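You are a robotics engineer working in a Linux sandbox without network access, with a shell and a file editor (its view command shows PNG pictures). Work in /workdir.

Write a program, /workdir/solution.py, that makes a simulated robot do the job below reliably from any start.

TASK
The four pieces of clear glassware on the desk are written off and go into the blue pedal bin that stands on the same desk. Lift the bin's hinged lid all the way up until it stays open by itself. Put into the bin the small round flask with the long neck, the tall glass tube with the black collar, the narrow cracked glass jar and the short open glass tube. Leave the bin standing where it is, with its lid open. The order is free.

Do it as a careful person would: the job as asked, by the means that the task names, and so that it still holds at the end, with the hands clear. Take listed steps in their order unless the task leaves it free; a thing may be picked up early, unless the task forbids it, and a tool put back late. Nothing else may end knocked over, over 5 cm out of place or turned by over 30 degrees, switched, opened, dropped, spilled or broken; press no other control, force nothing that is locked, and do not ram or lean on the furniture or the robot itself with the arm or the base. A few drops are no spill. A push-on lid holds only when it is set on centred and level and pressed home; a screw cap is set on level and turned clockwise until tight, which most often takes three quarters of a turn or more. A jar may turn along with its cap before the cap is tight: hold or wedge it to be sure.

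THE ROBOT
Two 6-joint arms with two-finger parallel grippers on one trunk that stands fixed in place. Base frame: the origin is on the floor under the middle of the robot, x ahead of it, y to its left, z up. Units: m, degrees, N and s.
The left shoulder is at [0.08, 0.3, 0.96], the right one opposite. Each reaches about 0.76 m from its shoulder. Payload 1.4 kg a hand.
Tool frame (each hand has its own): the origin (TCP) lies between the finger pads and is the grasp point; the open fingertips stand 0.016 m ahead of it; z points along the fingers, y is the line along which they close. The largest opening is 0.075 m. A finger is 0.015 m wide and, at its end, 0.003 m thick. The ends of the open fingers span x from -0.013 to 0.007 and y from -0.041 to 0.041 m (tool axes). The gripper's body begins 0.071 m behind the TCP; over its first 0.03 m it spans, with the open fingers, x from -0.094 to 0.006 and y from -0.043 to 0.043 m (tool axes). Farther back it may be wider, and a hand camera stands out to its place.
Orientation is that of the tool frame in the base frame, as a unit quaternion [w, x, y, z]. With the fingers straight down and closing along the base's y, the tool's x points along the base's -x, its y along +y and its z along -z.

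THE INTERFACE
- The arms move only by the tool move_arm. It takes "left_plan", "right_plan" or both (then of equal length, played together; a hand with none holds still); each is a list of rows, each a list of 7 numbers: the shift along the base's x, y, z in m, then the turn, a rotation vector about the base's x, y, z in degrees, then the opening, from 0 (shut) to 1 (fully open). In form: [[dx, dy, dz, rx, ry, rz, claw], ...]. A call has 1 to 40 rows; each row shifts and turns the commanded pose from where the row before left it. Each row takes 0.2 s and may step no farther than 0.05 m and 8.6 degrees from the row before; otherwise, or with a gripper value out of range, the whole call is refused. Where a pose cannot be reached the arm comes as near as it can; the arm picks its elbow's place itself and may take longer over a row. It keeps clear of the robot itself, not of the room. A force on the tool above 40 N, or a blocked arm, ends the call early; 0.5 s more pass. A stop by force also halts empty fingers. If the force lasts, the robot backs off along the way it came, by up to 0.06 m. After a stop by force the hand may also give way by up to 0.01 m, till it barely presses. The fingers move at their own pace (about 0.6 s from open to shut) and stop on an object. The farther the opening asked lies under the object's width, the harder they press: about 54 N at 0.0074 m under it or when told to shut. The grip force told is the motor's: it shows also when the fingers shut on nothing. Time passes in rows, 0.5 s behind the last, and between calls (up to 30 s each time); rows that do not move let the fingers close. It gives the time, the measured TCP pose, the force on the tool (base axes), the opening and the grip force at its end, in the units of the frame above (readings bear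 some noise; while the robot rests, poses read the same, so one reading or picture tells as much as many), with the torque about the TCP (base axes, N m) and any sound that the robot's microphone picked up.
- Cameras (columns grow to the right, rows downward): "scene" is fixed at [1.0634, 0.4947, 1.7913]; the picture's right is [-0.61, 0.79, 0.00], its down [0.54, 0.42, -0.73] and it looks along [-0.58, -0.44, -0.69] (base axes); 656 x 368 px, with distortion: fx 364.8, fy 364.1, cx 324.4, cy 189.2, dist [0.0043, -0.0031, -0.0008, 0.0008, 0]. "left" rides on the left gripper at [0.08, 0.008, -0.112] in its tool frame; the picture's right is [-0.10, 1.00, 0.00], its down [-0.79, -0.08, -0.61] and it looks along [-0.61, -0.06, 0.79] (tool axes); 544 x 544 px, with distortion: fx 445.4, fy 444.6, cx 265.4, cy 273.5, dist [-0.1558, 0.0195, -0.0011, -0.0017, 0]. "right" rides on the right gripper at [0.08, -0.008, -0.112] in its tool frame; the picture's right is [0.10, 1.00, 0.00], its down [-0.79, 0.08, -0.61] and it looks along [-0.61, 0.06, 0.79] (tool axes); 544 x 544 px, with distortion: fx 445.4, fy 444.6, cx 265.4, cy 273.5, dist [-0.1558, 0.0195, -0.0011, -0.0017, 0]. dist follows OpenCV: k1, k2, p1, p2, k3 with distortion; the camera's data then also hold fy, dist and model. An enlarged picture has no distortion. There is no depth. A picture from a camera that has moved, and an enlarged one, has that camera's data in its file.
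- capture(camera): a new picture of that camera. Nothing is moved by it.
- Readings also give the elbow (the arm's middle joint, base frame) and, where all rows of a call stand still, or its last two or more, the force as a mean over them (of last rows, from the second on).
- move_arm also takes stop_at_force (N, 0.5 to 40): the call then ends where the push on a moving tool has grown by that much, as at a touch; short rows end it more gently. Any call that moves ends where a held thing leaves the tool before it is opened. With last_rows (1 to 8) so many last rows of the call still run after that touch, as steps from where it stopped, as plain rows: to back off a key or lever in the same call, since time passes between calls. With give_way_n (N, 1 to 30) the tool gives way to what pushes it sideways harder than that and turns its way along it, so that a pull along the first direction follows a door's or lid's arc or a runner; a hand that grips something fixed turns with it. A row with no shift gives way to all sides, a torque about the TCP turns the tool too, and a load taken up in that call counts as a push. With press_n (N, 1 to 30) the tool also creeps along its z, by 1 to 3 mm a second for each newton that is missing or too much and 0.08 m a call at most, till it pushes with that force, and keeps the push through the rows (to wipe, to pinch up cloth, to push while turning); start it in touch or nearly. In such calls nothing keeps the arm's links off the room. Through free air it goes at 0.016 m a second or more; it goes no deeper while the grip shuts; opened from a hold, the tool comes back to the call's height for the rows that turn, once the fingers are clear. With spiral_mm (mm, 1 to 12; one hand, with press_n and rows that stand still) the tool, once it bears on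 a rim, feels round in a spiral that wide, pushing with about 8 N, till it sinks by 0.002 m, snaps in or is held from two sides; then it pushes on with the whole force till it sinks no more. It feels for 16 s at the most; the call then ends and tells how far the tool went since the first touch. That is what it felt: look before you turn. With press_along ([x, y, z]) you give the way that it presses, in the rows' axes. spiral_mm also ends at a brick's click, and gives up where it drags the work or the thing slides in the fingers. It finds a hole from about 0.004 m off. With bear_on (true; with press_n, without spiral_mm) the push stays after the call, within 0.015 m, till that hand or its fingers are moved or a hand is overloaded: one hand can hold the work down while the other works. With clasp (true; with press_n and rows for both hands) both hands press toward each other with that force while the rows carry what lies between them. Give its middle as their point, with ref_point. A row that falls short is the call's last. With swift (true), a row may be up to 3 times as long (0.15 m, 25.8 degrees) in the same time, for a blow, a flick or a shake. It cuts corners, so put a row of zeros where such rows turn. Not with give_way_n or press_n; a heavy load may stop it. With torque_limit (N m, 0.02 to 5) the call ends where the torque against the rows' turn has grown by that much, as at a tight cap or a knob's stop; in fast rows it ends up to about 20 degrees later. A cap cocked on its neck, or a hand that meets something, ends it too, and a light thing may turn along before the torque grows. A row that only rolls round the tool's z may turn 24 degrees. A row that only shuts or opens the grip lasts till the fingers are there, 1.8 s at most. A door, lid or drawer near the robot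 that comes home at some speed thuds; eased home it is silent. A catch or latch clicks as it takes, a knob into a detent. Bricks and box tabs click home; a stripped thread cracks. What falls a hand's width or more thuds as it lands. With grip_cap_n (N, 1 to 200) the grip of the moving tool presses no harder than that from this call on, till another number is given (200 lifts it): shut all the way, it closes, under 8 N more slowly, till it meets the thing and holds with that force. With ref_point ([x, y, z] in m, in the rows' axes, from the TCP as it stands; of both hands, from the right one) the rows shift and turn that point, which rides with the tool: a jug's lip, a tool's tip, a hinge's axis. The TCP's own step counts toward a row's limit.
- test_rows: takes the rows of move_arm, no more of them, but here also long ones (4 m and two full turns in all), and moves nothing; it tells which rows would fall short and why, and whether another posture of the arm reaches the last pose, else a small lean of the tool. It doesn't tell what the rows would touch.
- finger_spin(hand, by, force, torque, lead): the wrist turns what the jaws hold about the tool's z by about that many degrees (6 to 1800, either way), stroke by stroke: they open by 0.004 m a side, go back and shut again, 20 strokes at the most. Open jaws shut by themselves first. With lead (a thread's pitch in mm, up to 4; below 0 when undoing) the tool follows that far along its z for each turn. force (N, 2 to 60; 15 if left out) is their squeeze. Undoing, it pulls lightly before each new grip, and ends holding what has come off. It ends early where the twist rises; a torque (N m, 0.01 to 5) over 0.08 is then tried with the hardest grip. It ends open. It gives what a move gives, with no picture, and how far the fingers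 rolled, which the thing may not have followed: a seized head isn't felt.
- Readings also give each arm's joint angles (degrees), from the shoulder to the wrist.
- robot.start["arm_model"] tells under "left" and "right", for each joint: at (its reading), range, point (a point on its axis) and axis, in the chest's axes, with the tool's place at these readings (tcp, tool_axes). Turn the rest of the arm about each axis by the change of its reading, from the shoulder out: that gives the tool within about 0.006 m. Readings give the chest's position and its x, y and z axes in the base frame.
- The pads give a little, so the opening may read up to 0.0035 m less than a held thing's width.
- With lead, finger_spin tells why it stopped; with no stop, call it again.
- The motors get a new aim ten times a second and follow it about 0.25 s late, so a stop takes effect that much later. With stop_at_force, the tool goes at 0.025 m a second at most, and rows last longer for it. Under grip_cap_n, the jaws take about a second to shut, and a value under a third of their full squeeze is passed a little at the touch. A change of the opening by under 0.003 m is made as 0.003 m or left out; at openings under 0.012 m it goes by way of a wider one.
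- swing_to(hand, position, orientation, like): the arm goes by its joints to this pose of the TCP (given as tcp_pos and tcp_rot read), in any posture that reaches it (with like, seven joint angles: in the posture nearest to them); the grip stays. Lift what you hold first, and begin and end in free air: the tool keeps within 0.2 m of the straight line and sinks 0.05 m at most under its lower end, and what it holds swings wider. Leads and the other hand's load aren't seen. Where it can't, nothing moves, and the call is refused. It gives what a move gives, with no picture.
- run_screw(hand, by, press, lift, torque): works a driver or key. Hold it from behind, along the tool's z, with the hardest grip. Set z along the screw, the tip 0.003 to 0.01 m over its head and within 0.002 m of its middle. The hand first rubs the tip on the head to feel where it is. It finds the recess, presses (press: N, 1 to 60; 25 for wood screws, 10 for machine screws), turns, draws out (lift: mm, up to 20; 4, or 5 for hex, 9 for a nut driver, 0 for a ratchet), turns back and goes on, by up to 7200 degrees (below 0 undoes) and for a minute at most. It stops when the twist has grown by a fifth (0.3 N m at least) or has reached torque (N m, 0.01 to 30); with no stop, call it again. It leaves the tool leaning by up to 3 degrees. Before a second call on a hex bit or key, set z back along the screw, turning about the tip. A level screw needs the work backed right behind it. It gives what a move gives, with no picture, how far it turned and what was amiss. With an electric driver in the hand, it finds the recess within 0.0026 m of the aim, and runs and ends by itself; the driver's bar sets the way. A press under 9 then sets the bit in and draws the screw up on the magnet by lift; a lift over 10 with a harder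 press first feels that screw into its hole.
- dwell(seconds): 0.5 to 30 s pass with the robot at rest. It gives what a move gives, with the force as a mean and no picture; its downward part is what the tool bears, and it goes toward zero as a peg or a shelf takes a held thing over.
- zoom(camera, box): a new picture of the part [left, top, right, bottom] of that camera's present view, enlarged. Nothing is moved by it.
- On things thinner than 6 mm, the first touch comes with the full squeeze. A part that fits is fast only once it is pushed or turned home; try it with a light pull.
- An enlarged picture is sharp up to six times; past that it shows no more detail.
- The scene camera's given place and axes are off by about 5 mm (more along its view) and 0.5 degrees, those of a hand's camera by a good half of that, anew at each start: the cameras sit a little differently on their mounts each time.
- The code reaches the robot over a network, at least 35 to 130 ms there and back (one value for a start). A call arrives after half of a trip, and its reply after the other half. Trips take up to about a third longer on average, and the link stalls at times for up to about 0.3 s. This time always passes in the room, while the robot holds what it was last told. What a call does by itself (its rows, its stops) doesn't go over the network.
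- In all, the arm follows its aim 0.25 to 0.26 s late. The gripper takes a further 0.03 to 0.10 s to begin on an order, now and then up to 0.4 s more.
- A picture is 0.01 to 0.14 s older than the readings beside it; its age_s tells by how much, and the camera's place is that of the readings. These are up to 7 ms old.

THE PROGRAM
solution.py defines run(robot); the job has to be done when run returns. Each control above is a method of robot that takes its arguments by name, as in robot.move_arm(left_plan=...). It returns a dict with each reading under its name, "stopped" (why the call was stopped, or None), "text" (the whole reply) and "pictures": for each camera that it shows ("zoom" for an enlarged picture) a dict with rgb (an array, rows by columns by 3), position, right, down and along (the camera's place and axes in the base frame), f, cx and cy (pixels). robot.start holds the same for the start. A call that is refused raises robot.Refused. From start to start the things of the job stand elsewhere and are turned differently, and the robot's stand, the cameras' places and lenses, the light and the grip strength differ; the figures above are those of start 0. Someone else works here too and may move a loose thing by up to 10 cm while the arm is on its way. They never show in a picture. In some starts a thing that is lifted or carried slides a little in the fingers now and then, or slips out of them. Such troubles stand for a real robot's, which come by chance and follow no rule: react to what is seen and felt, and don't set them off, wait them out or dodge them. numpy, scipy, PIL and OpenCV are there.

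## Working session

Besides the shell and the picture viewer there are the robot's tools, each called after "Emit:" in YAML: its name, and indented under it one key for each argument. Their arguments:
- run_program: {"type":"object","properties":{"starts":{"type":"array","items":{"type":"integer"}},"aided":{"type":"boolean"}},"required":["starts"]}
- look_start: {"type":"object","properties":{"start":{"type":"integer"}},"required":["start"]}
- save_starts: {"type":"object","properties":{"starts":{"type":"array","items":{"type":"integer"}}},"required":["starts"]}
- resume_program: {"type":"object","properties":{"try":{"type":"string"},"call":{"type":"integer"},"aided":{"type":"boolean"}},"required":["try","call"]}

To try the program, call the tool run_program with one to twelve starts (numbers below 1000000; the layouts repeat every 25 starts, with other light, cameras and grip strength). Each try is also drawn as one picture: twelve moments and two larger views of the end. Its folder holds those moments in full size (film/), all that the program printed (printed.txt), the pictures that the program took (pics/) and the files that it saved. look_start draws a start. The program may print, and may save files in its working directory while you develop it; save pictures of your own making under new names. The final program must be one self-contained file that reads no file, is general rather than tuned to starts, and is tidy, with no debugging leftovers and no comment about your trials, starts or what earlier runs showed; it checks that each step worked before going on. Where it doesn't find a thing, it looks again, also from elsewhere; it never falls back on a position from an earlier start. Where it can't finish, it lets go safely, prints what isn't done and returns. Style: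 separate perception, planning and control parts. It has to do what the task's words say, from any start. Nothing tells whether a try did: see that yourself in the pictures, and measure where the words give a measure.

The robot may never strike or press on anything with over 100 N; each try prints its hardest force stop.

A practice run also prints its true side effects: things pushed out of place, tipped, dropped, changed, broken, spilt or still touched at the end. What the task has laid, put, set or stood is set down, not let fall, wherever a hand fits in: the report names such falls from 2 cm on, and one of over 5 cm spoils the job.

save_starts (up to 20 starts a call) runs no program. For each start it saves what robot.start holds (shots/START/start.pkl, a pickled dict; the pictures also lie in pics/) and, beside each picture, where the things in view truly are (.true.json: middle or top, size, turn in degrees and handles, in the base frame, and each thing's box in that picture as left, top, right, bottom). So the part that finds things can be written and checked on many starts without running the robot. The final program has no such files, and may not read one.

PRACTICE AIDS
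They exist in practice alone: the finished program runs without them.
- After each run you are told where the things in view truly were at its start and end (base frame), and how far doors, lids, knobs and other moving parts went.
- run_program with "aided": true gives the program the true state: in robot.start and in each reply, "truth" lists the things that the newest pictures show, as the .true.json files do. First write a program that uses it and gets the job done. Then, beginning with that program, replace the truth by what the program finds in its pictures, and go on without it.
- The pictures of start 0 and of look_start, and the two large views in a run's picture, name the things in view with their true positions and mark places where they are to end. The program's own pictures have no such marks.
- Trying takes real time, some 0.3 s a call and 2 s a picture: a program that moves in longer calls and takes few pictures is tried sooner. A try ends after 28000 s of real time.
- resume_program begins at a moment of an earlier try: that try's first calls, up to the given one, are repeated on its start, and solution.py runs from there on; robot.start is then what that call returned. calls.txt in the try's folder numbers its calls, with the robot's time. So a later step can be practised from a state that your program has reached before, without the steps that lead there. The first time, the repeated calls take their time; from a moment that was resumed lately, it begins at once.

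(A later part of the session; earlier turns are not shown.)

```bash
cd /workdir; python3 -c "
import json,pickle,numpy as np
for s in range(40):
    t=json.load(open(f'shots/{s}/pics/000_scene.true.json'))['things']
    d=pickle.load(open(f'shots/{s}/start.pkl','rb'))
    print('==',s,d['scene']['position'] if 'scene' in d else d['pictures']['scene']['position'], d['pictures']['scene']['f'] if 'pictures' in d else d['scene']['f'])
    for x in sorted(t,key=lambda x:x['name']):
        print('   ',x['name'],x['centre'],x.get('size',''),x.get('yaw',''),x.get('handles',''),x.get('axis',''),x.get('pivot',''),x.get('shut_open',''))
" | head -330
```

```text
== 0 [1.0634 0.4947 1.7913] 364.8
    broken glass bin [0.59, 0.15, 0.902] [0.25, 0.25, 0.345] 0.0    
    broken glass bin lid [0.59, 0.149, 1.093]   [[0.59, 0.013, 1.081]] [-1.0, 0.0, 0.0] [0.59, 0.275, 1.079] [0.0, 94.0]
    broken glass bin pedal [0.59, 0.0, 0.769]   [[0.59, -0.003, 0.774]] [1.0, 0.0, 0.0] [0.59, 0.245, 0.766] [0.0, 6.0]
    corrosion tube [0.539, 0.448, 0.785] [0.036, 0.036, 0.11] -71.0    
    cracked jar [0.486, 0.339, 0.792] [0.036, 0.036, 0.125] 171.0    
    viscometer tube [0.724, -0.162, 0.815] [0.032, 0.032, 0.17] -167.0    
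    volumetric flask [0.656, -0.065, 0.81] [0.062, 0.054, 0.16] 107.0    
== 1 [ 1.3566 -0.4242  1.9961] 503.4
    broken glass bin [0.59, 0.1, 0.902] [0.25, 0.25, 0.345] 0.0    
    broken glass bin lid [0.59, 0.099, 1.093]   [[0.59, -0.037, 1.081]] [-1.0, 0.0, 0.0] [0.59, 0.225, 1.079] [0.0, 94.0]
    broken glass bin pedal [0.59, -0.05, 0.769]   [[0.59, -0.053, 0.774]] [1.0, 0.0, 0.0] [0.59, 0.195, 0.766] [0.0, 6.0]
    corrosion tube [0.625, 0.465, 0.785] [0.036, 0.036, 0.11] -169.0    
    cracked jar [0.502, 0.393, 0.792] [0.036, 0.036, 0.125] -151.0    
    viscometer tube [0.489, -0.104, 0.815] [0.032, 0.032, 0.17] 161.0    
    volumetric flask [0.498, -0.259, 0.81] [0.062, 0.054, 0.16] 92.0    
== 2 [ 1.2461 -0.2614  1.7774] 410.1
    broken glass bin [0.59, -0.25, 0.902] [0.25, 0.25, 0.345] 0.0    
    broken glass bin lid [0.59, -0.251, 1.093]   [[0.59, -0.387, 1.081]] [-1.0, 0.0, 0.0] [0.59, -0.125, 1.079] [0.0, 94.0]
    broken glass bin pedal [0.59, -0.4, 0.769]   [[0.59, -0.403, 0.774]] [1.0, 0.0, 0.0] [0.59, -0.155, 0.766] [0.0, 6.0]
    corrosion tube [0.677, -0.059, 0.785] [0.036, 0.036, 0.11] -84.0    
    cracked jar [0.55, 0.089, 0.792] [0.036, 0.036, 0.125] 123.0    
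    viscometer tube [0.539, -0.567, 0.815] [0.032, 0.032, 0.17] 90.0    
    volumetric flask [0.614, -0.531, 0.81] [0.062, 0.054, 0.16] 114.0    
== 3 [ 1.2398 -0.0888  1.7916] 391.5
    broken glass bin [0.59, 0.0, 0.902] [0.25, 0.25, 0.345] 0.0    
    broken glass bin lid [0.59, -0.001, 1.093]   [[0.59, -0.137, 1.081]] [-1.0, 0.0, 0.0] [0.59, 0.125, 1.079] [0.0, 94.0]
    broken glass bin pedal [0.59, -0.15, 0.769]   [[0.59, -0.153, 0.774]] [1.0, 0.0, 0.0] [0.59, 0.095, 0.766] [0.0, 6.0]
    corrosion tube [0.74, 0.316, 0.785] [0.036, 0.036, 0.11] 114.0    
    cracked jar [0.5, 0.214, 0.792] [0.036, 0.036, 0.125] -137.0    
    viscometer tube [0.571, -0.352, 0.815] [0.032, 0.032, 0.17] -51.0    
    volumetric flask [0.503, -0.203, 0.81] [0.062, 0.054, 0.16] 109.0    
== 4 [-0.0684  0.7224  2.0518] 473.5
    broken glass bin [0.59, 0.05, 0.902] [0.25, 0.25, 0.345] 0.0    
    broken glass bin lid [0.59, 0.049, 1.093]   [[0.59, -0.087, 1.081]] [-1.0, 0.0, 0.0] [0.59, 0.175, 1.079] [0.0, 94.0]
    broken glass bin pedal [0.59, -0.1, 0.769]   [[0.59, -0.103, 0.774]] [1.0, 0.0, 0.0] [0.59, 0.145, 0.766] [0.0, 6.0]
    corrosion tube [0.63, 0.284, 0.785] [0.036, 0.036, 0.11] 66.0    
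    cracked jar [0.514, 0.344, 0.792] [0.036, 0.036, 0.125] -144.0    
    viscometer tube [0.529, -0.306, 0.815] [0.032, 0.032, 0.17] 105.0    
    volumetric flask [0.518, -0.141, 0.81] [0.062, 0.054, 0.16] -5.0    
== 5 [0.9391 0.409  1.9019] 336.5
    broken glass bin [0.59, 0.05, 0.902] [0.25, 0.25, 0.345] 0.0    
    broken glass bin lid [0.59, 0.049, 1.093]   [[0.59, -0.087, 1.081]] [-1.0, 0.0, 0.0] [0.59, 0.175, 1.079] [0.0, 94.0]
    corrosion tube [0.664, 0.366, 0.785] [0.036, 0.036, 0.11] -170.0    
    cracked jar [0.482, 0.331, 0.792] [0.036, 0.036, 0.125] 87.0    
    viscometer tube [0.737, -0.246, 0.815] [0.032, 0.032, 0.17] -109.0    
    volumetric flask [0.552, -0.22, 0.81] [0.062, 0.054, 0.16] -127.0    
== 6 [1.233  0.3323 2.1484] 499.0
    broken glass bin [0.59, 0.05, 0.902] [0.25, 0.25, 0.345] 0.0    
    broken glass bin lid [0.59, 0.049, 1.093]   [[0.59, -0.087, 1.081]] [-1.0, 0.0, 0.0] [0.59, 0.175, 1.079] [0.0, 94.0]
    broken glass bin pedal [0.59, -0.1, 0.769]   [[0.59, -0.103, 0.774]] [1.0, 0.0, 0.0] [0.59, 0.145, 0.766] [0.0, 6.0]
    corrosion tube [0.672, 0.342, 0.785] [0.036, 0.036, 0.11] -2.0    
    cracked jar [0.492, 0.397, 0.792] [0.036, 0.036, 0.125] 3.0    
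    viscometer tube [0.647, -0.192, 0.815] [0.032, 0.032, 0.17] -168.0    
    volumetric flask [0.487, -0.238, 0.81] [0.062, 0.054, 0.16] -104.0    
== 7 [1.2275 0.2076 1.7337] 405.3
    broken glass bin [0.59, 0.05, 0.902] [0.25, 0.25, 0.345] 0.0    
    broken glass bin lid [0.59, 0.049, 1.093]   [[0.59, -0.087, 1.081]] [-1.0, 0.0, 0.0] [0.59, 0.175, 1.079] [0.0, 94.0]
    broken glass bin pedal [0.59, -0.1, 0.769]   [[0.59, -0.103, 0.774]] [1.0, 0.0, 0.0] [0.59, 0.145, 0.766] [0.0, 6.0]
    corrosion tube [0.575, 0.324, 0.785] [0.036, 0.036, 0.11] 40.0    
    cracked jar [0.527, 0.412, 0.792] [0.036, 0.036, 0.125] -45.0    
    viscometer tube [0.689, -0.308, 0.815] [0.032, 0.032, 0.17] -56.0    
    volumetric flask [0.472, -0.244, 0.81] [0.062, 0.054, 0.16] -86.0    
== 8 [ 1.2198 -0.7741  2.0357] 501.4
    broken glass bin [0.59, -0.15, 0.902] [0.25, 0.25, 0.345] 0.0    
    broken glass bin lid [0.59, -0.151, 1.093]   [[0.59, -0.287, 1.081]] [-1.0, 0.0, 0.0] [0.59, -0.025, 1.079] [0.0, 94.0]
    broken glass bin pedal [0.59, -0.3, 0.769]   [[0.59, -0.303, 0.774]] [1.0, 0.0, 0.0] [0.59, -0.055, 0.766] [0.0, 6.0]
    corrosion tube [0.721, 0.113, 0.785] [0.036, 0.036, 0.11] 161.0    
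    cracked jar [0.571, 0.08, 0.792] [0.036, 0.036, 0.125] 68.0    
    viscometer tube [0.556, -0.531, 0.815] [0.032, 0.032, 0.17] 42.0    
    volumetric flask [0.503, -0.403, 0.81] [0.062, 0.054, 0.16] 39.0    
== 9 [ 1.012  -0.2132  1.9015] 439.8
    broken glass bin [0.59, 0.15, 0.902] [0.25, 0.25, 0.345] 0.0    
    broken glass bin lid [0.59, 0.149, 1.093]   [[0.59, 0.013, 1.081]] [-1.0, 0.0, 0.0] [0.59, 0.275, 1.079] [0.0, 94.0]
    broken glass bin pedal [0.59, 0.0, 0.769]   [[0.59, -0.003, 0.774]] [1.0, 0.0, 0.0] [0.59, 0.245, 0.766] [0.0, 6.0]
    corrosion tube [0.611, 0.499, 0.785] [0.036, 0.036, 0.11] 23.0    
    cracked jar [0.579, 0.375, 0.792] [0.036, 0.036, 0.125] 105.0    
    viscometer tube [0.656, -0.028, 0.815] [0.032, 0.032, 0.17] -33.0    
    volumetric flask [0.49, -0.146, 0.81] [0.062, 0.054, 0.16] 32.0    
== 10 [1.4204 0.3406 1.9948] 485.8
    broken glass bin [0.64, 0.05, 0.902] [0.25, 0.25, 0.345] 0.0    
    broken glass bin lid [0.64, 0.049, 1.093]   [[0.64, -0.087, 1.081]] [-1.0, 0.0, 0.0] [0.64, 0.175, 1.079] [0.0, 94.0]
    broken glass bin pedal [0.64, -0.1, 0.769]   [[0.64, -0.103, 0.774]] [1.0, 0.0, 0.0] [0.64, 0.145, 0.766] [0.0, 6.0]
    corrosion tube [0.702, 0.293, 0.785] [0.036, 0.036, 0.11] -53.0    
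    cracked jar [0.556, 0.319, 0.792] [0.036, 0.036, 0.125] -75.0    
    viscometer tube [0.715, -0.275, 0.815] [0.032, 0.032, 0.17] 21.0    
    volumetric flask [0.539, -0.282, 0.81] [0.062, 0.054, 0.16] 9.0    
== 11 [1.1486 0.4033 1.6413] 337.2
    broken glass bin [0.59, -0.15, 0.902] [0.25, 0.25, 0.345] 0.0    
    broken glass bin lid [0.59, -0.151, 1.093]   [[0.59, -0.287, 1.081]] [-1.0, 0.0, 0.0] [0.59, -0.025, 1.079] [0.0, 94.0]
    broken glass bin pedal [0.59, -0.3, 0.769]   [[0.59, -0.303, 0.774]] [1.0, 0.0, 0.0] [0.59, -0.055, 0.766] [0.0, 6.0]
    corrosion tube [0.578, 0.214, 0.785] [0.036, 0.036, 0.11] -116.0    
    cracked jar [0.596, 0.021, 0.792] [0.036, 0.036, 0.125] 83.0    
    viscometer tube [0.644, -0.481, 0.815] [0.032, 0.032, 0.17] -45.0    
    volumetric flask [0.56, -0.519, 0.81] [0.062, 0.054, 0.16] -42.0    
== 12 [0.6801 0.6349 1.8948] 331.2
    broken glass bin [0.59, 0.05, 0.902] [0.25, 0.25, 0.345] 0.0    
    broken glass bin lid [0.59, 0.049, 1.093]   [[0.59, -0.087, 1.081]] [-1.0, 0.0, 0.0] [0.59, 0.175, 1.079] [0.0, 94.0]
    broken glass bin pedal [0.59, -0.1, 0.769]   [[0.59, -0.103, 0.774]] [1.0, 0.0, 0.0] [0.59, 0.145, 0.766] [0.0, 6.0]
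    corrosion tube [0.692, 0.383, 0.785] [0.036, 0.036, 0.11] -98.0    
    cracked jar [0.567, 0.406, 0.792] [0.036, 0.036, 0.125] -133.0    
    viscometer tube [0.707, -0.242, 0.815] [0.032, 0.032, 0.17] -65.0    
    volumetric flask [0.482, -0.317, 0.81] [0.062, 0.054, 0.16] -46.0    
== 13 [1.396  0.4515 2.0305] 481.1
    broken glass bin [0.64, 0.05, 0.902] [0.25, 0.25, 0.345] 0.0    
    broken glass bin lid [0.64, 0.049, 1.093]   [[0.64, -0.087, 1.081]] [-1.0, 0.0, 0.0] [0.64, 0.175, 1.079] [0.0, 94.0]
    broken glass bin pedal [0.64, -0.1, 0.769]   [[0.64, -0.103, 0.774]] [1.0, 0.0, 0.0] [0.64, 0.145, 0.766] [0.0, 6.0]
    corrosion tube [0.696, 0.358, 0.785] [0.036, 0.036, 0.11] 84.0    
    cracked jar [0.638, 0.375, 0.792] [0.036, 0.036, 0.125] 145.0    
    viscometer tube [0.713, -0.336, 0.815] [0.032, 0.032, 0.17] -93.0    
    volumetric flask [0.53, -0.237, 0.81] [0.062, 0.054, 0.16] -18.0    
== 14 [1.1523e+00 5.0000e-04 1.7761e+00] 391.7
    broken glass bin [0.59, 0.05, 0.902] [0.25, 0.25, 0.345] 0.0    
    broken glass bin lid [0.59, 0.049, 1.093]   [[0.59, -0.087, 1.081]] [-1.0, 0.0, 0.0] [0.59, 0.175, 1.079] [0.0, 94.0]
    broken glass bin pedal [0.59, -0.1, 0.769]   [[0.59, -0.103, 0.774]] [1.0, 0.0, 0.0] [0.59, 0.145, 0.766] [0.0, 6.0]
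    corrosion tube [0.654, 0.284, 0.785] [0.036, 0.036, 0.11] -2.0    
    cracked jar [0.496, 0.303, 0.792] [0.036, 0.036, 0.125] 75.0    
    viscometer tube [0.515, -0.136, 0.815] [0.032, 0.032, 0.17] 175.0    
    volumetric flask [0.503, -0.253, 0.81] [0.062, 0.054, 0.16] -167.0    
== 15 [1.1194 0.2163 1.8467] 416.2
    broken glass bin [0.59, 0.05, 0.902] [0.25, 0.25, 0.345] 0.0    
    broken glass bin lid [0.59, 0.049, 1.093]   [[0.59, -0.087, 1.081]] [-1.0, 0.0, 0.0] [0.59, 0.175, 1.079] [0.0, 94.0]
    broken glass bin pedal [0.59, -0.1, 0.769]   [[0.59, -0.103, 0.774]] [1.0, 0.0, 0.0] [0.59, 0.145, 0.766] [0.0, 6.0]
    corrosion tube [0.582, 0.254, 0.785] [0.036, 0.036, 0.11] -15.0    
    cracked jar [0.52, 0.367, 0.792] [0.036, 0.036, 0.125] -132.0    
    viscometer tube [0.714, -0.279, 0.815] [0.032, 0.032, 0.17] 170.0    
    volumetric flask [0.648, -0.174, 0.81] [0.062, 0.054, 0.16] -98.0    
== 16 [0.1766 0.3854 1.9214] 388.2
    broken glass bin [0.59, -0.05, 0.902] [0.25, 0.25, 0.345] 0.0    
    broken glass bin lid [0.59, -0.051, 1.093]   [[0.59, -0.187, 1.081]] [-1.0, 0.0, 0.0] [0.59, 0.075, 1.079] [0.0, 94.0]
    broken glass bin pedal [0.59, -0.2, 0.769]   [[0.59, -0.203, 0.774]] [1.0, 0.0, 0.0] [0.59, 0.045, 0.766] [0.0, 6.0]
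    corrosion tube [0.714, 0.24, 0.785] [0.036, 0.036, 0.11] 0.0    
    cracked jar [0.584, 0.153, 0.792] [0.036, 0.036, 0.125] -51.0    
    viscometer tube [0.584, -0.4, 0.815] [0.032, 0.032, 0.17] -173.0    
    volumetric flask [0.527, -0.27, 0.81] [0.062, 0.054, 0.16] 18.0    
== 17 [1.6227 0.5257 2.3101] 503.4
    broken glass bin [0.64, 0.05, 0.902] [0.25, 0.25, 0.345] 0.0    
    broken glass bin lid [0.64, 0.049, 1.093]   [[0.64, -0.087, 1.081]] [-1.0, 0.0, 0.0] [0.64, 0.175, 1.079] [0.0, 94.0]
    broken glass bin pedal [0.64, -0.1, 0.769]   [[0.64, -0.103, 0.774]] [1.0, 0.0, 0.0] [0.64, 0.145, 0.766] [0.0, 6.0]
    corrosion tube [0.551, 0.253, 0.785] [0.036, 0.036, 0.11] 86.0    
    cracked jar [0.526, 0.36, 0.792] [0.036, 0.036, 0.125] 72.0    
    viscometer tube [0.716, -0.211, 0.815] [0.032, 0.032, 0.17] 165.0    
    volumetric flask [0.531, -0.27, 0.81] [0.062, 0.054, 0.16] -137.0    
== 18 [0.149  0.916  2.0334] 461.0
    broken glass bin [0.59, 0.05, 0.902] [0.25, 0.25, 0.345] 0.0    
    broken glass bin lid [0.59, 0.049, 1.093]   [[0.59, -0.087, 1.081]] [-1.0, 0.0, 0.0] [0.59, 0.175, 1.079] [0.0, 94.0]
    broken glass bin pedal [0.59, -0.1, 0.769]   [[0.59, -0.103, 0.774]] [1.0, 0.0, 0.0] [0.59, 0.145, 0.766] [0.0, 6.0]
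    corrosion tube [0.582, 0.366, 0.785] [0.036, 0.036, 0.11] -48.0    
    cracked jar [0.581, 0.25, 0.792] [0.036, 0.036, 0.125] 117.0    
    viscometer tube [0.484, -0.198, 0.815] [0.032, 0.032, 0.17] 13.0    
    volumetric flask [0.48, -0.301, 0.81] [0.062, 0.054, 0.16] 170.0    
== 19 [ 1.4914 -0.2756  1.9992] 503.4
    broken glass bin [0.59, 0.0, 0.902] [0.25, 0.25, 0.345] 0.0    
    broken glass bin lid [0.59, -0.001, 1.093]   [[0.59, -0.137, 1.081]] [-1.0, 0.0, 0.0] [0.59, 0.125, 1.079] [0.0, 94.0]
    broken glass bin pedal [0.59, -0.15, 0.769]   [[0.59, -0.153, 0.774]] [1.0, 0.0, 0.0] [0.59, 0.095, 0.766] [0.0, 6.0]
    corrosion tube [0.729, 0.287, 0.785] [0.036, 0.036, 0.11] -39.0    
    cracked jar [0.518, 0.184, 0.792] [0.036, 0.036, 0.125] 25.0    
    viscometer tube [0.661, -0.375, 0.815] [0.032, 0.032, 0.17] 61.0    
    volumetric flask [0.536, -0.285, 0.81] [0.062, 0.054, 0.16] -106.0    
== 20 [1.0268 0.0969 1.9256] 391.4
    broken glass bin [0.59, 0.05, 0.902] [0.25, 0.25, 0.345] 0.0    
    broken glass bin lid [0.59, 0.049, 1.093]   [[0.59, -0.087, 1.081]] [-1.0, 0.0, 0.0] [0.59, 0.175, 1.079] [0.0, 94.0]
    broken glass bin pedal [0.59, -0.1, 0.769]   [[0.59, -0.103, 0.774]] [1.0, 0.0, 0.0] [0.59, 0.145, 0.766] [0.0, 6.0]
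    corrosion tube [0.672, 0.375, 0.785] [0.036, 0.036, 0.11] -34.0    
    cracked jar [0.469, 0.338, 0.792] [0.036, 0.036, 0.125] 112.0    
    viscometer tube [0.695, -0.255, 0.815] [0.032, 0.032, 0.17] 153.0    
    volumetric flask [0.535, -0.186, 0.81] [0.062, 0.054, 0.16] 158.0    
== 21 [0.263  0.5162 1.8905] 353.2
    broken glass bin [0.59, 0.05, 0.902] [0.25, 0.25, 0.345] 0.0    
    broken glass bin lid [0.59, 0.049, 1.093]   [[0.59, -0.087, 1.081]] [-1.0, 0.0, 0.0] [0.59, 0.175, 1.079] [0.0, 94.0]
    broken glass bin pedal [0.59, -0.1, 0.769]   [[0.59, -0.103, 0.774]] [1.0, 0.0, 0.0] [0.59, 0.145, 0.766] [0.0, 6.0]
    corrosion tube [0.616, 0.285, 0.785] [0.036, 0.036, 0.11] 100.0    
    cracked jar [0.525, 0.334, 0.792] [0.036, 0.036, 0.125] -170.0    
    viscometer tube [0.675, -0.258, 0.815] [0.032, 0.032, 0.17] 44.0    
    volumetric flask [0.492, -0.197, 0.81] [0.062, 0.054, 0.16] -172.0    
== 22 [1.294  0.2616 2.0668] 503.4
    broken glass bin [0.59, 0.05, 0.902] [0.25, 0.25, 0.345] 0.0    
    broken glass bin lid [0.59, 0.049, 1.093]   [[0.59, -0.087, 1.081]] [-1.0, 0.0, 0.0] [0.59, 0.175, 1.079] [0.0, 94.0]
    broken glass bin pedal [0.59, -0.1, 0.769]   [[0.59, -0.103, 0.774]] [1.0, 0.0, 0.0] [0.59, 0.145, 0.766] [0.0, 6.0]
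    corrosion tube [0.589, 0.246, 0.785] [0.036, 0.036, 0.11] -163.0    
    cracked jar [0.481, 0.296, 0.792] [0.036, 0.036, 0.125] 43.0    
    viscometer tube [0.626, -0.295, 0.815] [0.032, 0.032, 0.17] 25.0    
    volumetric flask [0.504, -0.132, 0.81] [0.062, 0.054, 0.16] 103.0    
== 23 [0.2473 0.8553 2.1576] 498.1
    broken glass bin [0.59, 0.1, 0.902] [0.25, 0.25, 0.345] 0.0    
    broken glass bin lid [0.59, 0.099, 1.093]   [[0.59, -0.037, 1.081]] [-1.0, 0.0, 0.0] [0.59, 0.225, 1.079] [0.0, 94.0]
    broken glass bin pedal [0.59, -0.05, 0.769]   [[0.59, -0.053, 0.774]] [1.0, 0.0, 0.0] [0.59, 0.195, 0.766] [0.0, 6.0]
    corrosion tube [0.618, 0.405, 0.785] [0.036, 0.036, 0.11] -36.0    
    cracked jar [0.557, 0.288, 0.792] [0.036, 0.036, 0.125] 48.0    
    viscometer tube [0.666, -0.294, 0.815] [0.032, 0.032, 0.17] 87.0    
    volumetric flask [0.48, -0.147, 0.81] [0.062, 0.054, 0.16] 83.0    
== 24 [1.0343 0.54   2.1738] 503.4
    broken glass bin [0.59, 0.0, 0.902] [0.25, 0.25, 0.345] 0.0    
    broken glass bin lid [0.59, -0.001, 1.093]   [[0.59, -0.137, 1.081]] [-1.0, 0.0, 0.0] [0.59, 0.125, 1.079] [0.0, 94.0]
    broken glass bin pedal [0.59, -0.15, 0.769]   [[0.59, -0.153, 0.774]] [1.0, 0.0, 0.0] [0.59, 0.095, 0.766] [0.0, 6.0]
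    corrosion tube [0.468, 0.221, 0.785] [0.036, 0.036, 0.11] -129.0    
    cracked jar [0.502, 0.323, 0.792] [0.036, 0.036, 0.125] -19.0    
    viscometer tube [0.573, -0.395, 0.815] [0.032, 0.032, 0.17] 78.0    
    volumetric flask [0.549, -0.315, 0.81] [0.062, 0.054, 0.16] 36.0    
== 25 [1.0205 0.409  1.8715] 383.6
    broken glass bin [0.59, 0.15, 0.902] [0.25, 0.25, 0.345] 0.0    
    broken glass bin lid [0.59, 0.149, 1.093]   [[0.59, 0.013, 1.081]] [-1.0, 0.0, 0.0] [0.59, 0.275, 1.079] [0.0, 94.0]
    broken glass bin pedal [0.59, 0.0, 0.769]   [[0.59, -0.003, 0.774]] [1.0, 0.0, 0.0] [0.59, 0.245, 0.766] [0.0, 6.0]
    corrosion tube [0.539, 0.448, 0.785] [0.036, 0.036, 0.11] -71.0    
    cracked jar [0.486, 0.339, 0.792] [0.036, 0.036, 0.125] 171.0    
    viscometer tube [0.724, -0.162, 0.815] [0.032, 0.032, 0.17] -167.0    
    volumetric flask [0.656, -0.065, 0.81] [0.062, 0.054, 0.16] 107.0    
== 26 [0.0287 0.4815 1.9189] 390.1
    broken glass bin [0.59, 0.1, 0.902] [0.25, 0.25, 0.345] 0.0    
    broken glass bin lid [0.59, 0.099, 1.093]   [[0.59, -0.037, 1.081]] [-1.0, 0.0, 0.0] [0.59, 0.225, 1.079] [0.0, 94.0]
    broken glass bin pedal [0.59, -0.05, 0.769]   [[0.59, -0.053, 0.774]] [1.0, 0.0, 0.0] [0.59, 0.195, 0.766] [0.0, 6.0]
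    corrosion tube [0.625, 0.465, 0.785] [0.036, 0.036, 0.11] -169.0    
    cracked jar [0.502, 0.393, 0.792] [0.036, 0.036, 0.125] -151.0    
    viscometer tube [0.489, -0.104, 0.815] [0.032, 0.032, 0.17] 161.0    
    volumetric flask [0.498, -0.259, 0.81] [0.062, 0.054, 0.16] 92.0    
== 27 [ 1.2182 -0.4169  1.7606] 400.1
    broken glass bin [0.59, -0.25, 0.902] [0.25, 0.25, 0.345] 0.0    
    broken glass bin lid [0.59, -0.251, 1.093]   [[0.59, -0.387, 1.081]] [-1.0, 0.0, 0.0] [0.59, -0.125, 1.079] [0.0, 94.0]
    broken glass bin pedal [0.59, -0.4, 0.769]   [[0.59, -0.403, 0.774]] [1.0, 0.0, 0.0] [0.59, -0.155, 0.766] [0.0, 6.0]
    corrosion tube [0.677, -0.059, 0.785] [0.036, 0.036, 0.11] -84.0    
    cracked jar [0.55, 0.089, 0.792] [0.036, 0.036, 0.125] 123.0    
    viscometer tube [0.539, -0.567, 0.815] [0.032, 0.032, 0.17] 90.0    
    volumetric flask [0.614, -0.531, 0.81] [0.062, 0.054, 0.16] 114.0    
== 28 [1.3256 0.2789 2.1507] 468.9
    broken glass bin [0.59, 0.0, 0.902] [0.25, 0.25, 0.345] 0.0    
    broken glass bin lid [0.59, -0.001, 1.093]   [[0.59, -0.137, 1.081]] [-1.0, 0.0, 0.0] [0.59, 0.125, 1.079] [0.0, 94.0]
    broken glass bin pedal [0.59, -0.15, 0.769]   [[0.59, -0.153, 0.774]] [1.0, 0.0, 0.0] [0.59, 0.095, 0.766] [0.0, 6.0]
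    corrosion tube [0.74, 0.316, 0.785] [0.036, 0.036, 0.11] 114.0    
    cracked jar [0.5, 0.214, 0.792] [0.036, 0.036, 0.125] -137.0    
    viscometer tube [0.571, -0.352, 0.815] [0.032, 0.032, 0.17] -51.0    
    volumetric flask [0.503, -0.203, 0.81] [0.062, 0.054, 0.16] 109.0    
== 29 [ 1.1702 -0.1733  1.7398] 421.0
    broken glass bin [0.59, 0.05, 0.902] [0.25, 0.25, 0.345] 0.0    
    broken glass bin lid [0.59, 0.049, 1.093]   [[0.59, -0.087, 1.081]] [-1.0, 0.0, 0.0] [0.59, 0.175, 1.079] [0.0, 94.0]
    broken glass bin pedal [0.59, -0.1, 0.769]   [[0.59, -0.103, 0.774]] [1.0, 0.0, 0.0] [0.59, 0.145, 0.766] [0.0, 6.0]
    corrosion tube [0.63, 0.284, 0.785] [0.036, 0.036, 0.11] 66.0    
    cracked jar [0.514, 0.344, 0.792] [0.036, 0.036, 0.125] -144.0    
    viscometer tube [0.529, -0.306, 0.815] [0.032, 0.032, 0.17] 105.0    
    volumetric flask [0.518, -0.141, 0.81] [0.062, 0.054, 0.16] -5.0    
== 30 [1.0721 0.3906 1.816 ] 332.6
    broken glass bin [0.59, 0.05, 0.902] [0.25, 0.25, 0.345] 0.0    
    broken glass bin lid [0.59, 0.049, 1.093]   [[0.59, -0.087, 1.081]] [-1.0, 0.0, 0.0] [0.59, 0.175, 1.079] [0.0, 94.0]
    broken glass bin pedal [0.59, -0.1, 0.769]   [[0.59, -0.103, 0.774]] [1.0, 0.0, 0.0] [0.59, 0.145, 0.766] [0.0, 6.0]
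    corrosion tube [0.664, 0.366, 0.785] [0.036, 0.036, 0.11] -170.0    
    cracked jar [0.482, 0.331, 0.792] [0.036, 0.036, 0.125] 87.0    
    viscometer tube [0.737, -0.246, 0.815] [0.032, 0.032, 0.17] -109.0    
    volumetric flask [0.552, -0.22, 0.81] [0.062, 0.054, 0.16] -127.0    
== 31 [1.4368 0.2409 1.9806] 499.5
    broken glass bin [0.59, 0.05, 0.902] [0.25, 0.25, 0.345] 0.0    
    broken glass bin lid [0.59, 0.049, 1.093]   [[0.59, -0.087, 1.081]] [-1.0, 0.0, 0.0] [0.59, 0.175, 1.079] [0.0, 94.0]
    broken glass bin pedal [0.59, -0.1, 0.769]   [[0.59, -0.103, 0.774]] [1.0, 0.0, 0.0] [0.59, 0.145, 0.766] [0.0, 6.0]
    corrosion tube [0.672, 0.342, 0.785] [0.036, 0.036, 0.11] -2.0    
    cracked jar [0.492, 0.397, 0.792] [0.036, 0.036, 0.125] 3.0    
    viscometer tube [0.647, -0.192, 0.815] [0.032, 0.032, 0.17] -168.0    
    volumetric flask [0.487, -0.238, 0.81] [0.062, 0.054, 0.16] -104.0    
== 32 [0.015  0.4991 1.8847] 335.9
    broken glass bin [0.59, 0.05, 0.902] [0.25, 0.25, 0.345] 0.0    
    broken glass bin lid [0.59, 0.049, 1.093]   [[0.59, -0.087, 1.081]] [-1.0, 0.0, 0.0] [0.59, 0.175, 1.079] [0.0, 94.0]
    broken glass bin pedal [0.59, -0.1, 0.769]   [[0.59, -0.103, 0.774]] [1.0, 0.0, 0.0] [0.59, 0.145, 0.766] [0.0, 6.0]
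    corrosion tube [0.575, 0.324, 0.785] [0.036, 0.036, 0.11] 40.0    
    cracked jar [0.527, 0.412, 0.792] [0.036, 0.036, 0.125] -45.0    
    viscometer tube [0.689, -0.308, 0.815] [0.032, 0.032, 0.17] -56.0    
    volumetric flask [0.472, -0.244, 0.81] [0.062, 0.054, 0.16] -86.0    
== 33 [ 1.1183 -0.2939  1.8683] 406.6
    broken glass bin [0.59, -0.15, 0.902] [0.25, 0.25, 0.345] 0.0    
    broken glass bin lid [0.59, -0.151, 1.093]   [[0.59, -0.287, 1.081]] [-1.0, 0.0, 0.0] [0.59, -0.025, 1.079] [0.0, 94.0]
    broken glass bin pedal [0.59, -0.3, 0.769]   [[0.59, -0.303, 0.774]] [1.0, 0.0, 0.0] [0.59, -0.055, 0.766] [0.0, 6.0]
    corrosion tube [0.721, 0.113, 0.785] [0.036, 0.036, 0.11] 161.0    
    cracked jar [0.571, 0.08, 0.792] [0.036, 0.036, 0.125] 68.0    
    viscometer tube [0.556, -0.531, 0.815] [0.032, 0.032, 0.17] 42.0    
    volumetric flask [0.503, -0.403, 0.81] [0.062, 0.054, 0.16] 39.0    
== 34 [1.3696 0.2466 2.1253] 503.4
    broken glass bin [0.59, 0.15, 0.902] [0.25, 0.25, 0.345] 0.0    
    broken glass bin lid [0.59, 0.149, 1.093]   [[0.59, 0.013, 1.081]] [-1.0, 0.0, 0.0] [0.59, 0.275, 1.079] [0.0, 94.0]
    broken glass bin pedal [0.59, 0.0, 0.769]   [[0.59, -0.003, 0.774]] [1.0, 0.0, 0.0] [0.59, 0.245, 0.766] [0.0, 6.0]
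    corrosion tube [0.611, 0.499, 0.785] [0.036, 0.036, 0.11] 23.0    
    cracked jar [0.579, 0.375, 0.792] [0.036, 0.036, 0.125] 105.0    
    viscometer tube [0.656, -0.028, 0.815] [0.032, 0.032, 0.17] -33.0    
    volumetric flask [0.49, -0.146, 0.81] [0.062, 0.054, 0.16] 32.0    
== 35 [1.1543 0.1159 1.818 ] 370.3
    broken glass bin [0.64, 0.05, 0.902] [0.25, 0.25, 0.345] 0.0    
    broken glass bin lid [0.64, 0.049, 1.093]   [[0.64, -0.087, 1.081]] [-1.0, 0.0, 0.0] [0.64, 0.175, 1.079] [0.0, 94.0]
    broken glass bin pedal [0.64, -0.1, 0.769]   [[0.64, -0.103, 0.774]] [1.0, 0.0, 0.0] [0.64, 0.145, 0.766] [0.0, 6.0]
    corrosion tube [0.702, 0.293, 0.785] [0.036, 0.036, 0.11] -53.0    
    cracked jar [0.556, 0.319, 0.792] [0.036, 0.036, 0.125] -75.0    
    viscometer tube [0.715, -0.275, 0.815] [0.032, 0.032, 0.17] 21.0    
    volumetric flask [0.539, -0.282, 0.81] [0.062, 0.054, 0.16] 9.0    
== 36 [1.0243 0.5899 2.1205] 498.1
    broken glass bin [0.59, -0.15, 0.902] [0.25, 0.25, 0.345] 0.0    
    broken glass bin lid [0.59, -0.151, 1.093]   [[0.59, -0.287, 1.081]] [-1.0, 0.0, 0.0] [0.59, -0.025, 1.079] [0.0, 94.0]
    broken glass bin pedal [0.59, -0.3, 0.769]   [[0.59, -0.303, 0.774]] [1.0, 0.0, 0.0] [0.59, -0.055, 0.766] [0.0, 6.0]
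    corrosion tube [0.578, 0.214, 0.785] [0.036, 0.036, 0.11] -116.0    
    cracked jar [0.596, 0.021, 0.792] [0.036, 0.036, 0.125] 83.0    
    viscometer tube [0.644, -0.481, 0.815] [0.032, 0.032, 0.17] -45.0    
    volumetric flask [0.56, -0.519, 0.81] [0.062, 0.054, 0.16] -42.0    
== 37 [1.2187 0.656  2.0611] 445.9
    broken glass bin [0.59, 0.05, 0.902] [0.25, 0.25, 0.345] 0.0    
    broken glass bin lid [0.59, 0.049, 1.093]   [[0.59, -0.087, 1.081]] [-1.0, 0.0, 0.0] [0.59, 0.175, 1.079] [0.0, 94.0]
    broken glass bin pedal [0.59, -0.1, 0.769]   [[0.59, -0.103, 0.774]] [1.0, 0.0, 0.0] [0.59, 0.145, 0.766] [0.0, 6.0]
    corrosion tube [0.692, 0.383, 0.785] [0.036, 0.036, 0.11] -98.0    
    cracked jar [0.567, 0.406, 0.792] [0.036, 0.036, 0.125] -133.0    
    viscometer tube [0.707, -0.242, 0.815] [0.032, 0.032, 0.17] -65.0    
    volumetric flask [0.482, -0.317, 0.81] [0.062, 0.054, 0.16] -46.0    
== 38 [0.5547 0.5969 1.921 ] 349.5
    broken glass bin [0.64, 0.05, 0.902] [0.25, 0.25, 0.345] 0.0    
    broken glass bin lid [0.64, 0.049, 1.093]   [[0.64, -0.087, 1.081]] [-1.0, 0.0, 0.0] [0.64, 0.175, 1.079] [0.0, 94.0]
    corrosion tube [0.696, 0.358, 0.785] [0.036, 0.036, 0.11] 84.0    
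    cracked jar [0.638, 0.375, 0.792] [0.036, 0.036, 0.125] 145.0    
    viscometer tube [0.713, -0.336, 0.815] [0.032, 0.032, 0.17] -93.0    
    volumetric flask [0.53, -0.237, 0.81] [0.062, 0.054, 0.16] -18.0    
== 39 [1.2707 0.0468 2.1411] 503.4
    broken glass bin [0.59, 0.05, 0.902] [0.25, 0.25, 0.345] 0.0    
    broken glass bin lid [0.59, 0.049, 1.093]   [[0.59, -0.087, 1.081]] [-1.0, 0.0, 0.0] [0.59, 0.175, 1.079] [0.0, 94.0]
    broken glass bin pedal [0.59, -0.1, 0.769]   [[0.59, -0.103, 0.774]] [1.0, 0.0, 0.0] [0.59, 0.145, 0.766] [0.0, 6.0]
    corrosion tube [0.654, 0.284, 0.785] [0.036, 0.036, 0.11] -2.0    
    cracked jar [0.496, 0.303, 0.792] [0.036, 0.036, 0.125] 75.0    
    viscometer tube [0.515, -0.136, 0.815] [0.032, 0.032, 0.17] 175.0    
    volumetric flask [0.503, -0.253, 0.81] [0.062, 0.054, 0.16] -167.0    
```

```bash
cd /workdir; mkdir -p tmp; python3 -c "
import cv2,numpy as np
for k in range(3):
    ims=[cv2.imread(f'shots/{s}/pics/000_scene.png') for s in range(k*9,k*9+9)]
    for i,im in enumerate(ims): cv2.putText(im,str(k*9+i),(5,25),0,0.9,(0,255,255),2)
    cv2.imwrite(f'tmp/m{k}.png',np.vstack([np.hstack(ims[i*3:i*3+3]) for i in range(3)]))
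"
```

```text
(no output)
```

View /workdir/tmp/m0.png

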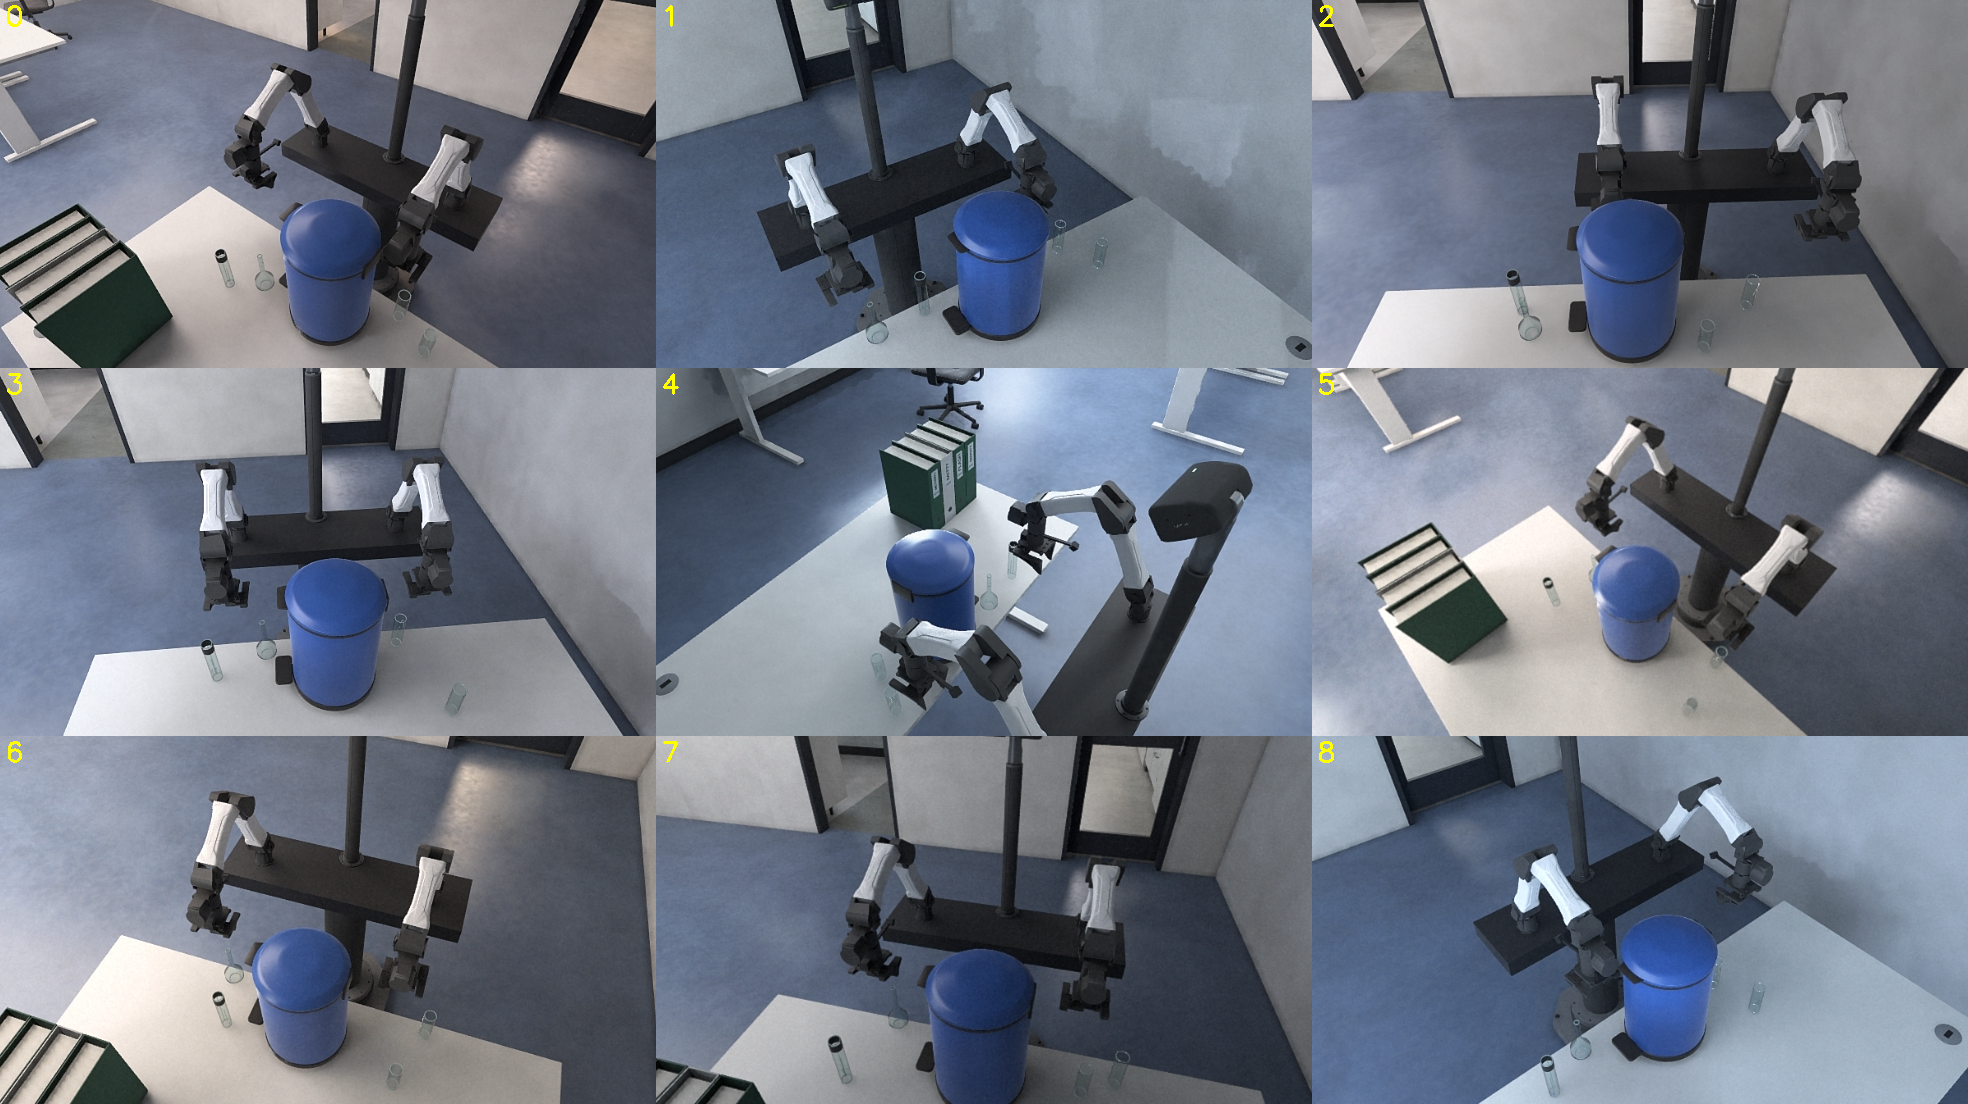

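```bash
cd /workdir; cat > solution.py <<'E'
import numpy as np
def run(robot):
    s=robot.start
    print(s.keys())
    print([m for m in dir(robot) if not m.startswith('_')])
    for t in s['truth']:
        print(t)
        b=t['box']; cx=(b[0]+b[2])/2; cy=(b[1]+b[3])/2
        if t['name'] in('broken glass bin','broken glass bin pedal'): continue
        r=robot.zoom(camera='scene',box=[int(cx-55),int(cy-40),int(cx+55),int(cy+40)])
        print(r.keys(), {k:(v if k!='rgb' else v.shape) for k,v in r['pictures']['zoom'].items()})
    r=robot.move_arm(right_plan=[[0,0,0.03,0,0,0,1]]*3)
    print(r['text']); print(r.keys(), r['pictures'].keys())
    r=robot.test_rows(right_plan=[[0.4,0,0.1,0,0,0,1]])
    print(r)
E
```

```text
(no output)
```

Emit:
run_program:
  starts: [3]
  aided: true

```text
start 3: the program crashed; ended at 0 s after 0 calls; force stops 0; side effects: glass bin lid was not taken as far as it goes; picture: runs/004_start3/film.png
truly, at the start (base frame, m): broken glass bin lid middle [0.59, -0.001, 1.093], turned to -0.0 degrees (shut 0.0, open 94.0); cracked jar middle [0.5, 0.214, 0.792], turned -137.0 degrees; broken glass bin middle [0.59, 0.0, 0.902], turned 0.0 degrees; volumetric flask middle [0.503, -0.203, 0.81], turned 109.0 degrees; corrosion tube middle [0.74, 0.316, 0.785], turned 114.0 degrees; viscometer tube middle [0.571, -0.352, 0.815], turned -51.0 degrees; broken glass bin pedal middle [0.59, -0.15, 0.769], turned to -0.0 degrees (shut 0.0, open 6.0)
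truly, at the end (base frame, m): broken glass bin lid middle [0.59, -0.001, 1.093], turned to -0.0 degrees (shut 0.0, open 94.0); cracked jar middle [0.5, 0.214, 0.792], turned -137.0 degrees; broken glass bin middle [0.59, 0.0, 0.902], turned 0.0 degrees; volumetric flask middle [0.503, -0.203, 0.81], turned 109.0 degrees; corrosion tube middle [0.74, 0.316, 0.785], turned 114.0 degrees; viscometer tube middle [0.571, -0.352, 0.815], turned -51.0 degrees; broken glass bin pedal middle [0.59, -0.15, 0.769], turned to -0.0 degrees (shut 0.0, open 6.0)
truly, parts that move: broken glass bin lid turns from 0 (shut) to 94 (open) degrees: -0 at the start, -0 to -0 on the way, -0 at the end; broken glass bin pedal turns from 0 (shut) to 6 (open) degrees: -0 at the start, -0 to -0 on the way, -0 at the end
dict_keys(['stopped', 'text', 'time_s', 'left_tcp_pos', 'left_tcp_rot', 'left_force', 'left_torque', 'left_opening', 'left_grasp_force', 'left_joint angles', 'left_elbow', 'right_tcp_pos', 'right_tcp_rot', 'right_force', 'right_torque', 'right_opening', 'right_grasp_force', 'right_joint angles', 'right_elbow', 'chest position', 'chest axes', 'truth', 'pictures', 'arm_model'])
['Refused', 'start']
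{'name': 'broken glass bin lid', 'centre': [0.59, -0.001, 1.093], 'handles': [[0.59, -0.137, 1.081]], 'moves': 'turns', 'axis': [-1.0, 0.0, 0.0], 'pivot': [0.59, 0.125, 1.079], 'now': -0.0, 'shut_open': [0.0, 94.0]}
Traceback (most recent call last):
  File "solution.py", line 8, in run
    b=t['box']; cx=(b[0]+b[2])/2; cy=(b[1]+b[3])/2
      ~^^^^^^^
KeyError: 'box'
```

```bash
cd /workdir; cat > solution.py <<'E'
import numpy as np
def proj(c,p):
    d=np.array(p)-c['position']; z=d@c['along']
    return c['cx']+c['f']*(d@c['right'])/z, c['cy']+c['f']*(d@c['down'])/z
def run(robot):
    s=robot.start
    for t in s['truth']:
        if t['name'] in('broken glass bin','broken glass bin pedal'): continue
        cx,cy=proj(s['pictures']['scene'],t['centre'])
        h=31
        if 'lid' in t['name']: h=60
        r=robot.zoom(camera='scene',box=[int(cx-h*1.78),int(cy-h),int(cx+h*1.78),int(cy+h)])
        print(r.keys(), {k:(v if k!='rgb' else v.shape) for k,v in r['pictures']['zoom'].items()})
    r=robot.move_arm(right_plan=[[0,0,0.03,0,0,0,1]]*3)
    print(r['text']); print(r.keys(), r['pictures'].keys())
    r=robot.test_rows(right_plan=[[0.4,0,0.1,0,0,0,1]])
    print(r)
E
```

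```text
(no output)
```

Emit:
run_program:
  starts: [3]
  aided: true

```text
start 3: the program ran to its end; ended at 2 s after 7 calls; force stops 0; side effects: glass bin lid was not taken as far as it goes; picture: runs/005_start3/film.png
truly, at the start (base frame, m): broken glass bin lid middle [0.59, -0.001, 1.093], turned to -0.0 degrees (shut 0.0, open 94.0); cracked jar middle [0.5, 0.214, 0.792], turned -137.0 degrees; broken glass bin middle [0.59, 0.0, 0.902], turned 0.0 degrees; volumetric flask middle [0.503, -0.203, 0.81], turned 109.0 degrees; corrosion tube middle [0.74, 0.316, 0.785], turned 114.0 degrees; viscometer tube middle [0.571, -0.352, 0.815], turned -51.0 degrees; broken glass bin pedal middle [0.59, -0.15, 0.769], turned to -0.0 degrees (shut 0.0, open 6.0)
truly, at the end (base frame, m): broken glass bin lid middle [0.59, -0.001, 1.093], turned to -0.0 degrees (shut 0.0, open 94.0); cracked jar middle [0.5, 0.214, 0.792], turned -137.0 degrees; broken glass bin middle [0.59, 0.0, 0.902], turned 0.0 degrees; volumetric flask middle [0.503, -0.203, 0.81], turned 109.0 degrees; corrosion tube middle [0.74, 0.316, 0.785], turned 114.0 degrees; viscometer tube middle [0.571, -0.352, 0.815], turned -51.0 degrees; broken glass bin pedal middle [0.59, -0.15, 0.769], turned to -0.0 degrees (shut 0.0, open 6.0)
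truly, parts that move: broken glass bin lid turns from 0 (shut) to 94 (open) degrees: -0 at the start, -0 to -0 on the way, -0 at the end; broken glass bin pedal turns from 0 (shut) to 6 (open) degrees: -0 at the start, -0 to -0 on the way, -0 at the end
 93.2, 59.7, 89.7, -0.3]
left_elbow: [0.199, 0.2989, 1.1959]
right_tcp_pos: [0.3956, -0.299, 0.9683]
right_tcp_rot: [-0.01, -0.005, 1.0, 0.0]
right_force: [-1.9, 0.2, -3.2]
right_torque: [-0.02, -0.02, -0.01]
right_opening: 0.075
right_grasp_force: 0.1
right_joint angles: [0.2, 25.1, 0.0, 76.7, 79.3, 90.1, -0.3]
right_elbow: [0.192, -0.299, 1.199]
right joints allow a turn about the tool's z of: [120.0, -120.0]
chest position: [0.0001, -0.0, 0.9602]
chest axes: [[1.0, 0.0, 0.0], [0.0, 1.0, 0.0], [0.0, 0.0, 1.0]]
dict_keys(['stopped', 'text', 'time_s', 'left_tcp_pos', 'left_tcp_rot', 'left_force', 'left_torque', 'left_opening', 'left_grasp_force', 'left_joint angles', 'left_elbow', 'right_tcp_pos', 'right_tcp_rot', 'right_force', 'right_torque', 'right_opening', 'right_grasp_force', 'right_joint angles', 'right_elbow', "right joints allow a turn about the tool's z of", 'chest position', 'chest axes', 'truth', 'pictures']) dict_keys([])
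{'stopped': None, 'text': 'right hand would fall short: row 1 (row 1: joint 4 at its end (1 is at the shoulder); short by 0.368 m and 0.0 degrees; no clear posture reaches the last pose from here)', 'right hand would fall short': 'row 1 (row 1: joint 4 at its end (1 is at the shoulder); short by 0.368 m and 0.0 degrees; no clear posture reaches the last pose from here)', 'truth': [{'name': 'broken glass bin lid', 'centre': [0.59, -0.001, 1.093], 'handles': [[0.59, -0.137, 1.081]], 'moves': 'turns', 'axis': [-1.0, 0.0, 0.0], 'pivot': [0.59, 0.125, 1.079], 'now': -0.0, 'shut_open': [0.0, 94.0]}, {'name': 'cracked jar', 'centre': [0.5, 0.214, 0.792], 'size': [0.036, 0.036, 0.125], 'yaw': -137.0, 'tilt': 0, 'foot_top_z': [0.73, 0.855]}, {'name': 'broken glass bin', 'centre': [0.59, 0.0, 0.902], 'size': [0.25, 0.25, 0.345], 'yaw': 0.0, 'tilt': 0, 'foot_top_z': [0.73, 1.075]}, {'name': 'volumetric flask', 'centre': [0.503, -0.203, 0.81], 'size': [0.062, 0.054, 0.16], 'yaw': 109.0, 'tilt': 0, 'foot_top_z': [0.73, 0.89]}, {'name': 'corrosion tube', 'centre': [0.74, 0.316, 0.785], 'size': [0.036, 0.036, 0.11], 'yaw': 114.0, 'tilt': 0, 'foot_top_z': [0.73, 0.84]}, {'name': 'viscometer tube', 'centre': [0.571, -0.352, 0.815], 'size': [0.032, 0.032, 0.17], 'yaw': -51.0, 'tilt': 0, 'foot_top_z': [0.73, 0.9]}, {'name': 'broken glass bin pedal', 'centre': [0.59, -0.15, 0.769], 'handles': [[0.59, -0.153, 0.774]], 'moves': 'turns', 'axis': [1.0, 0.0, 0.0], 'pivot': [0.59, 0.095, 0.766], 'now': -0.0, 'shut_open': [0.0, 6.0]}], 'pictures': {}}
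```

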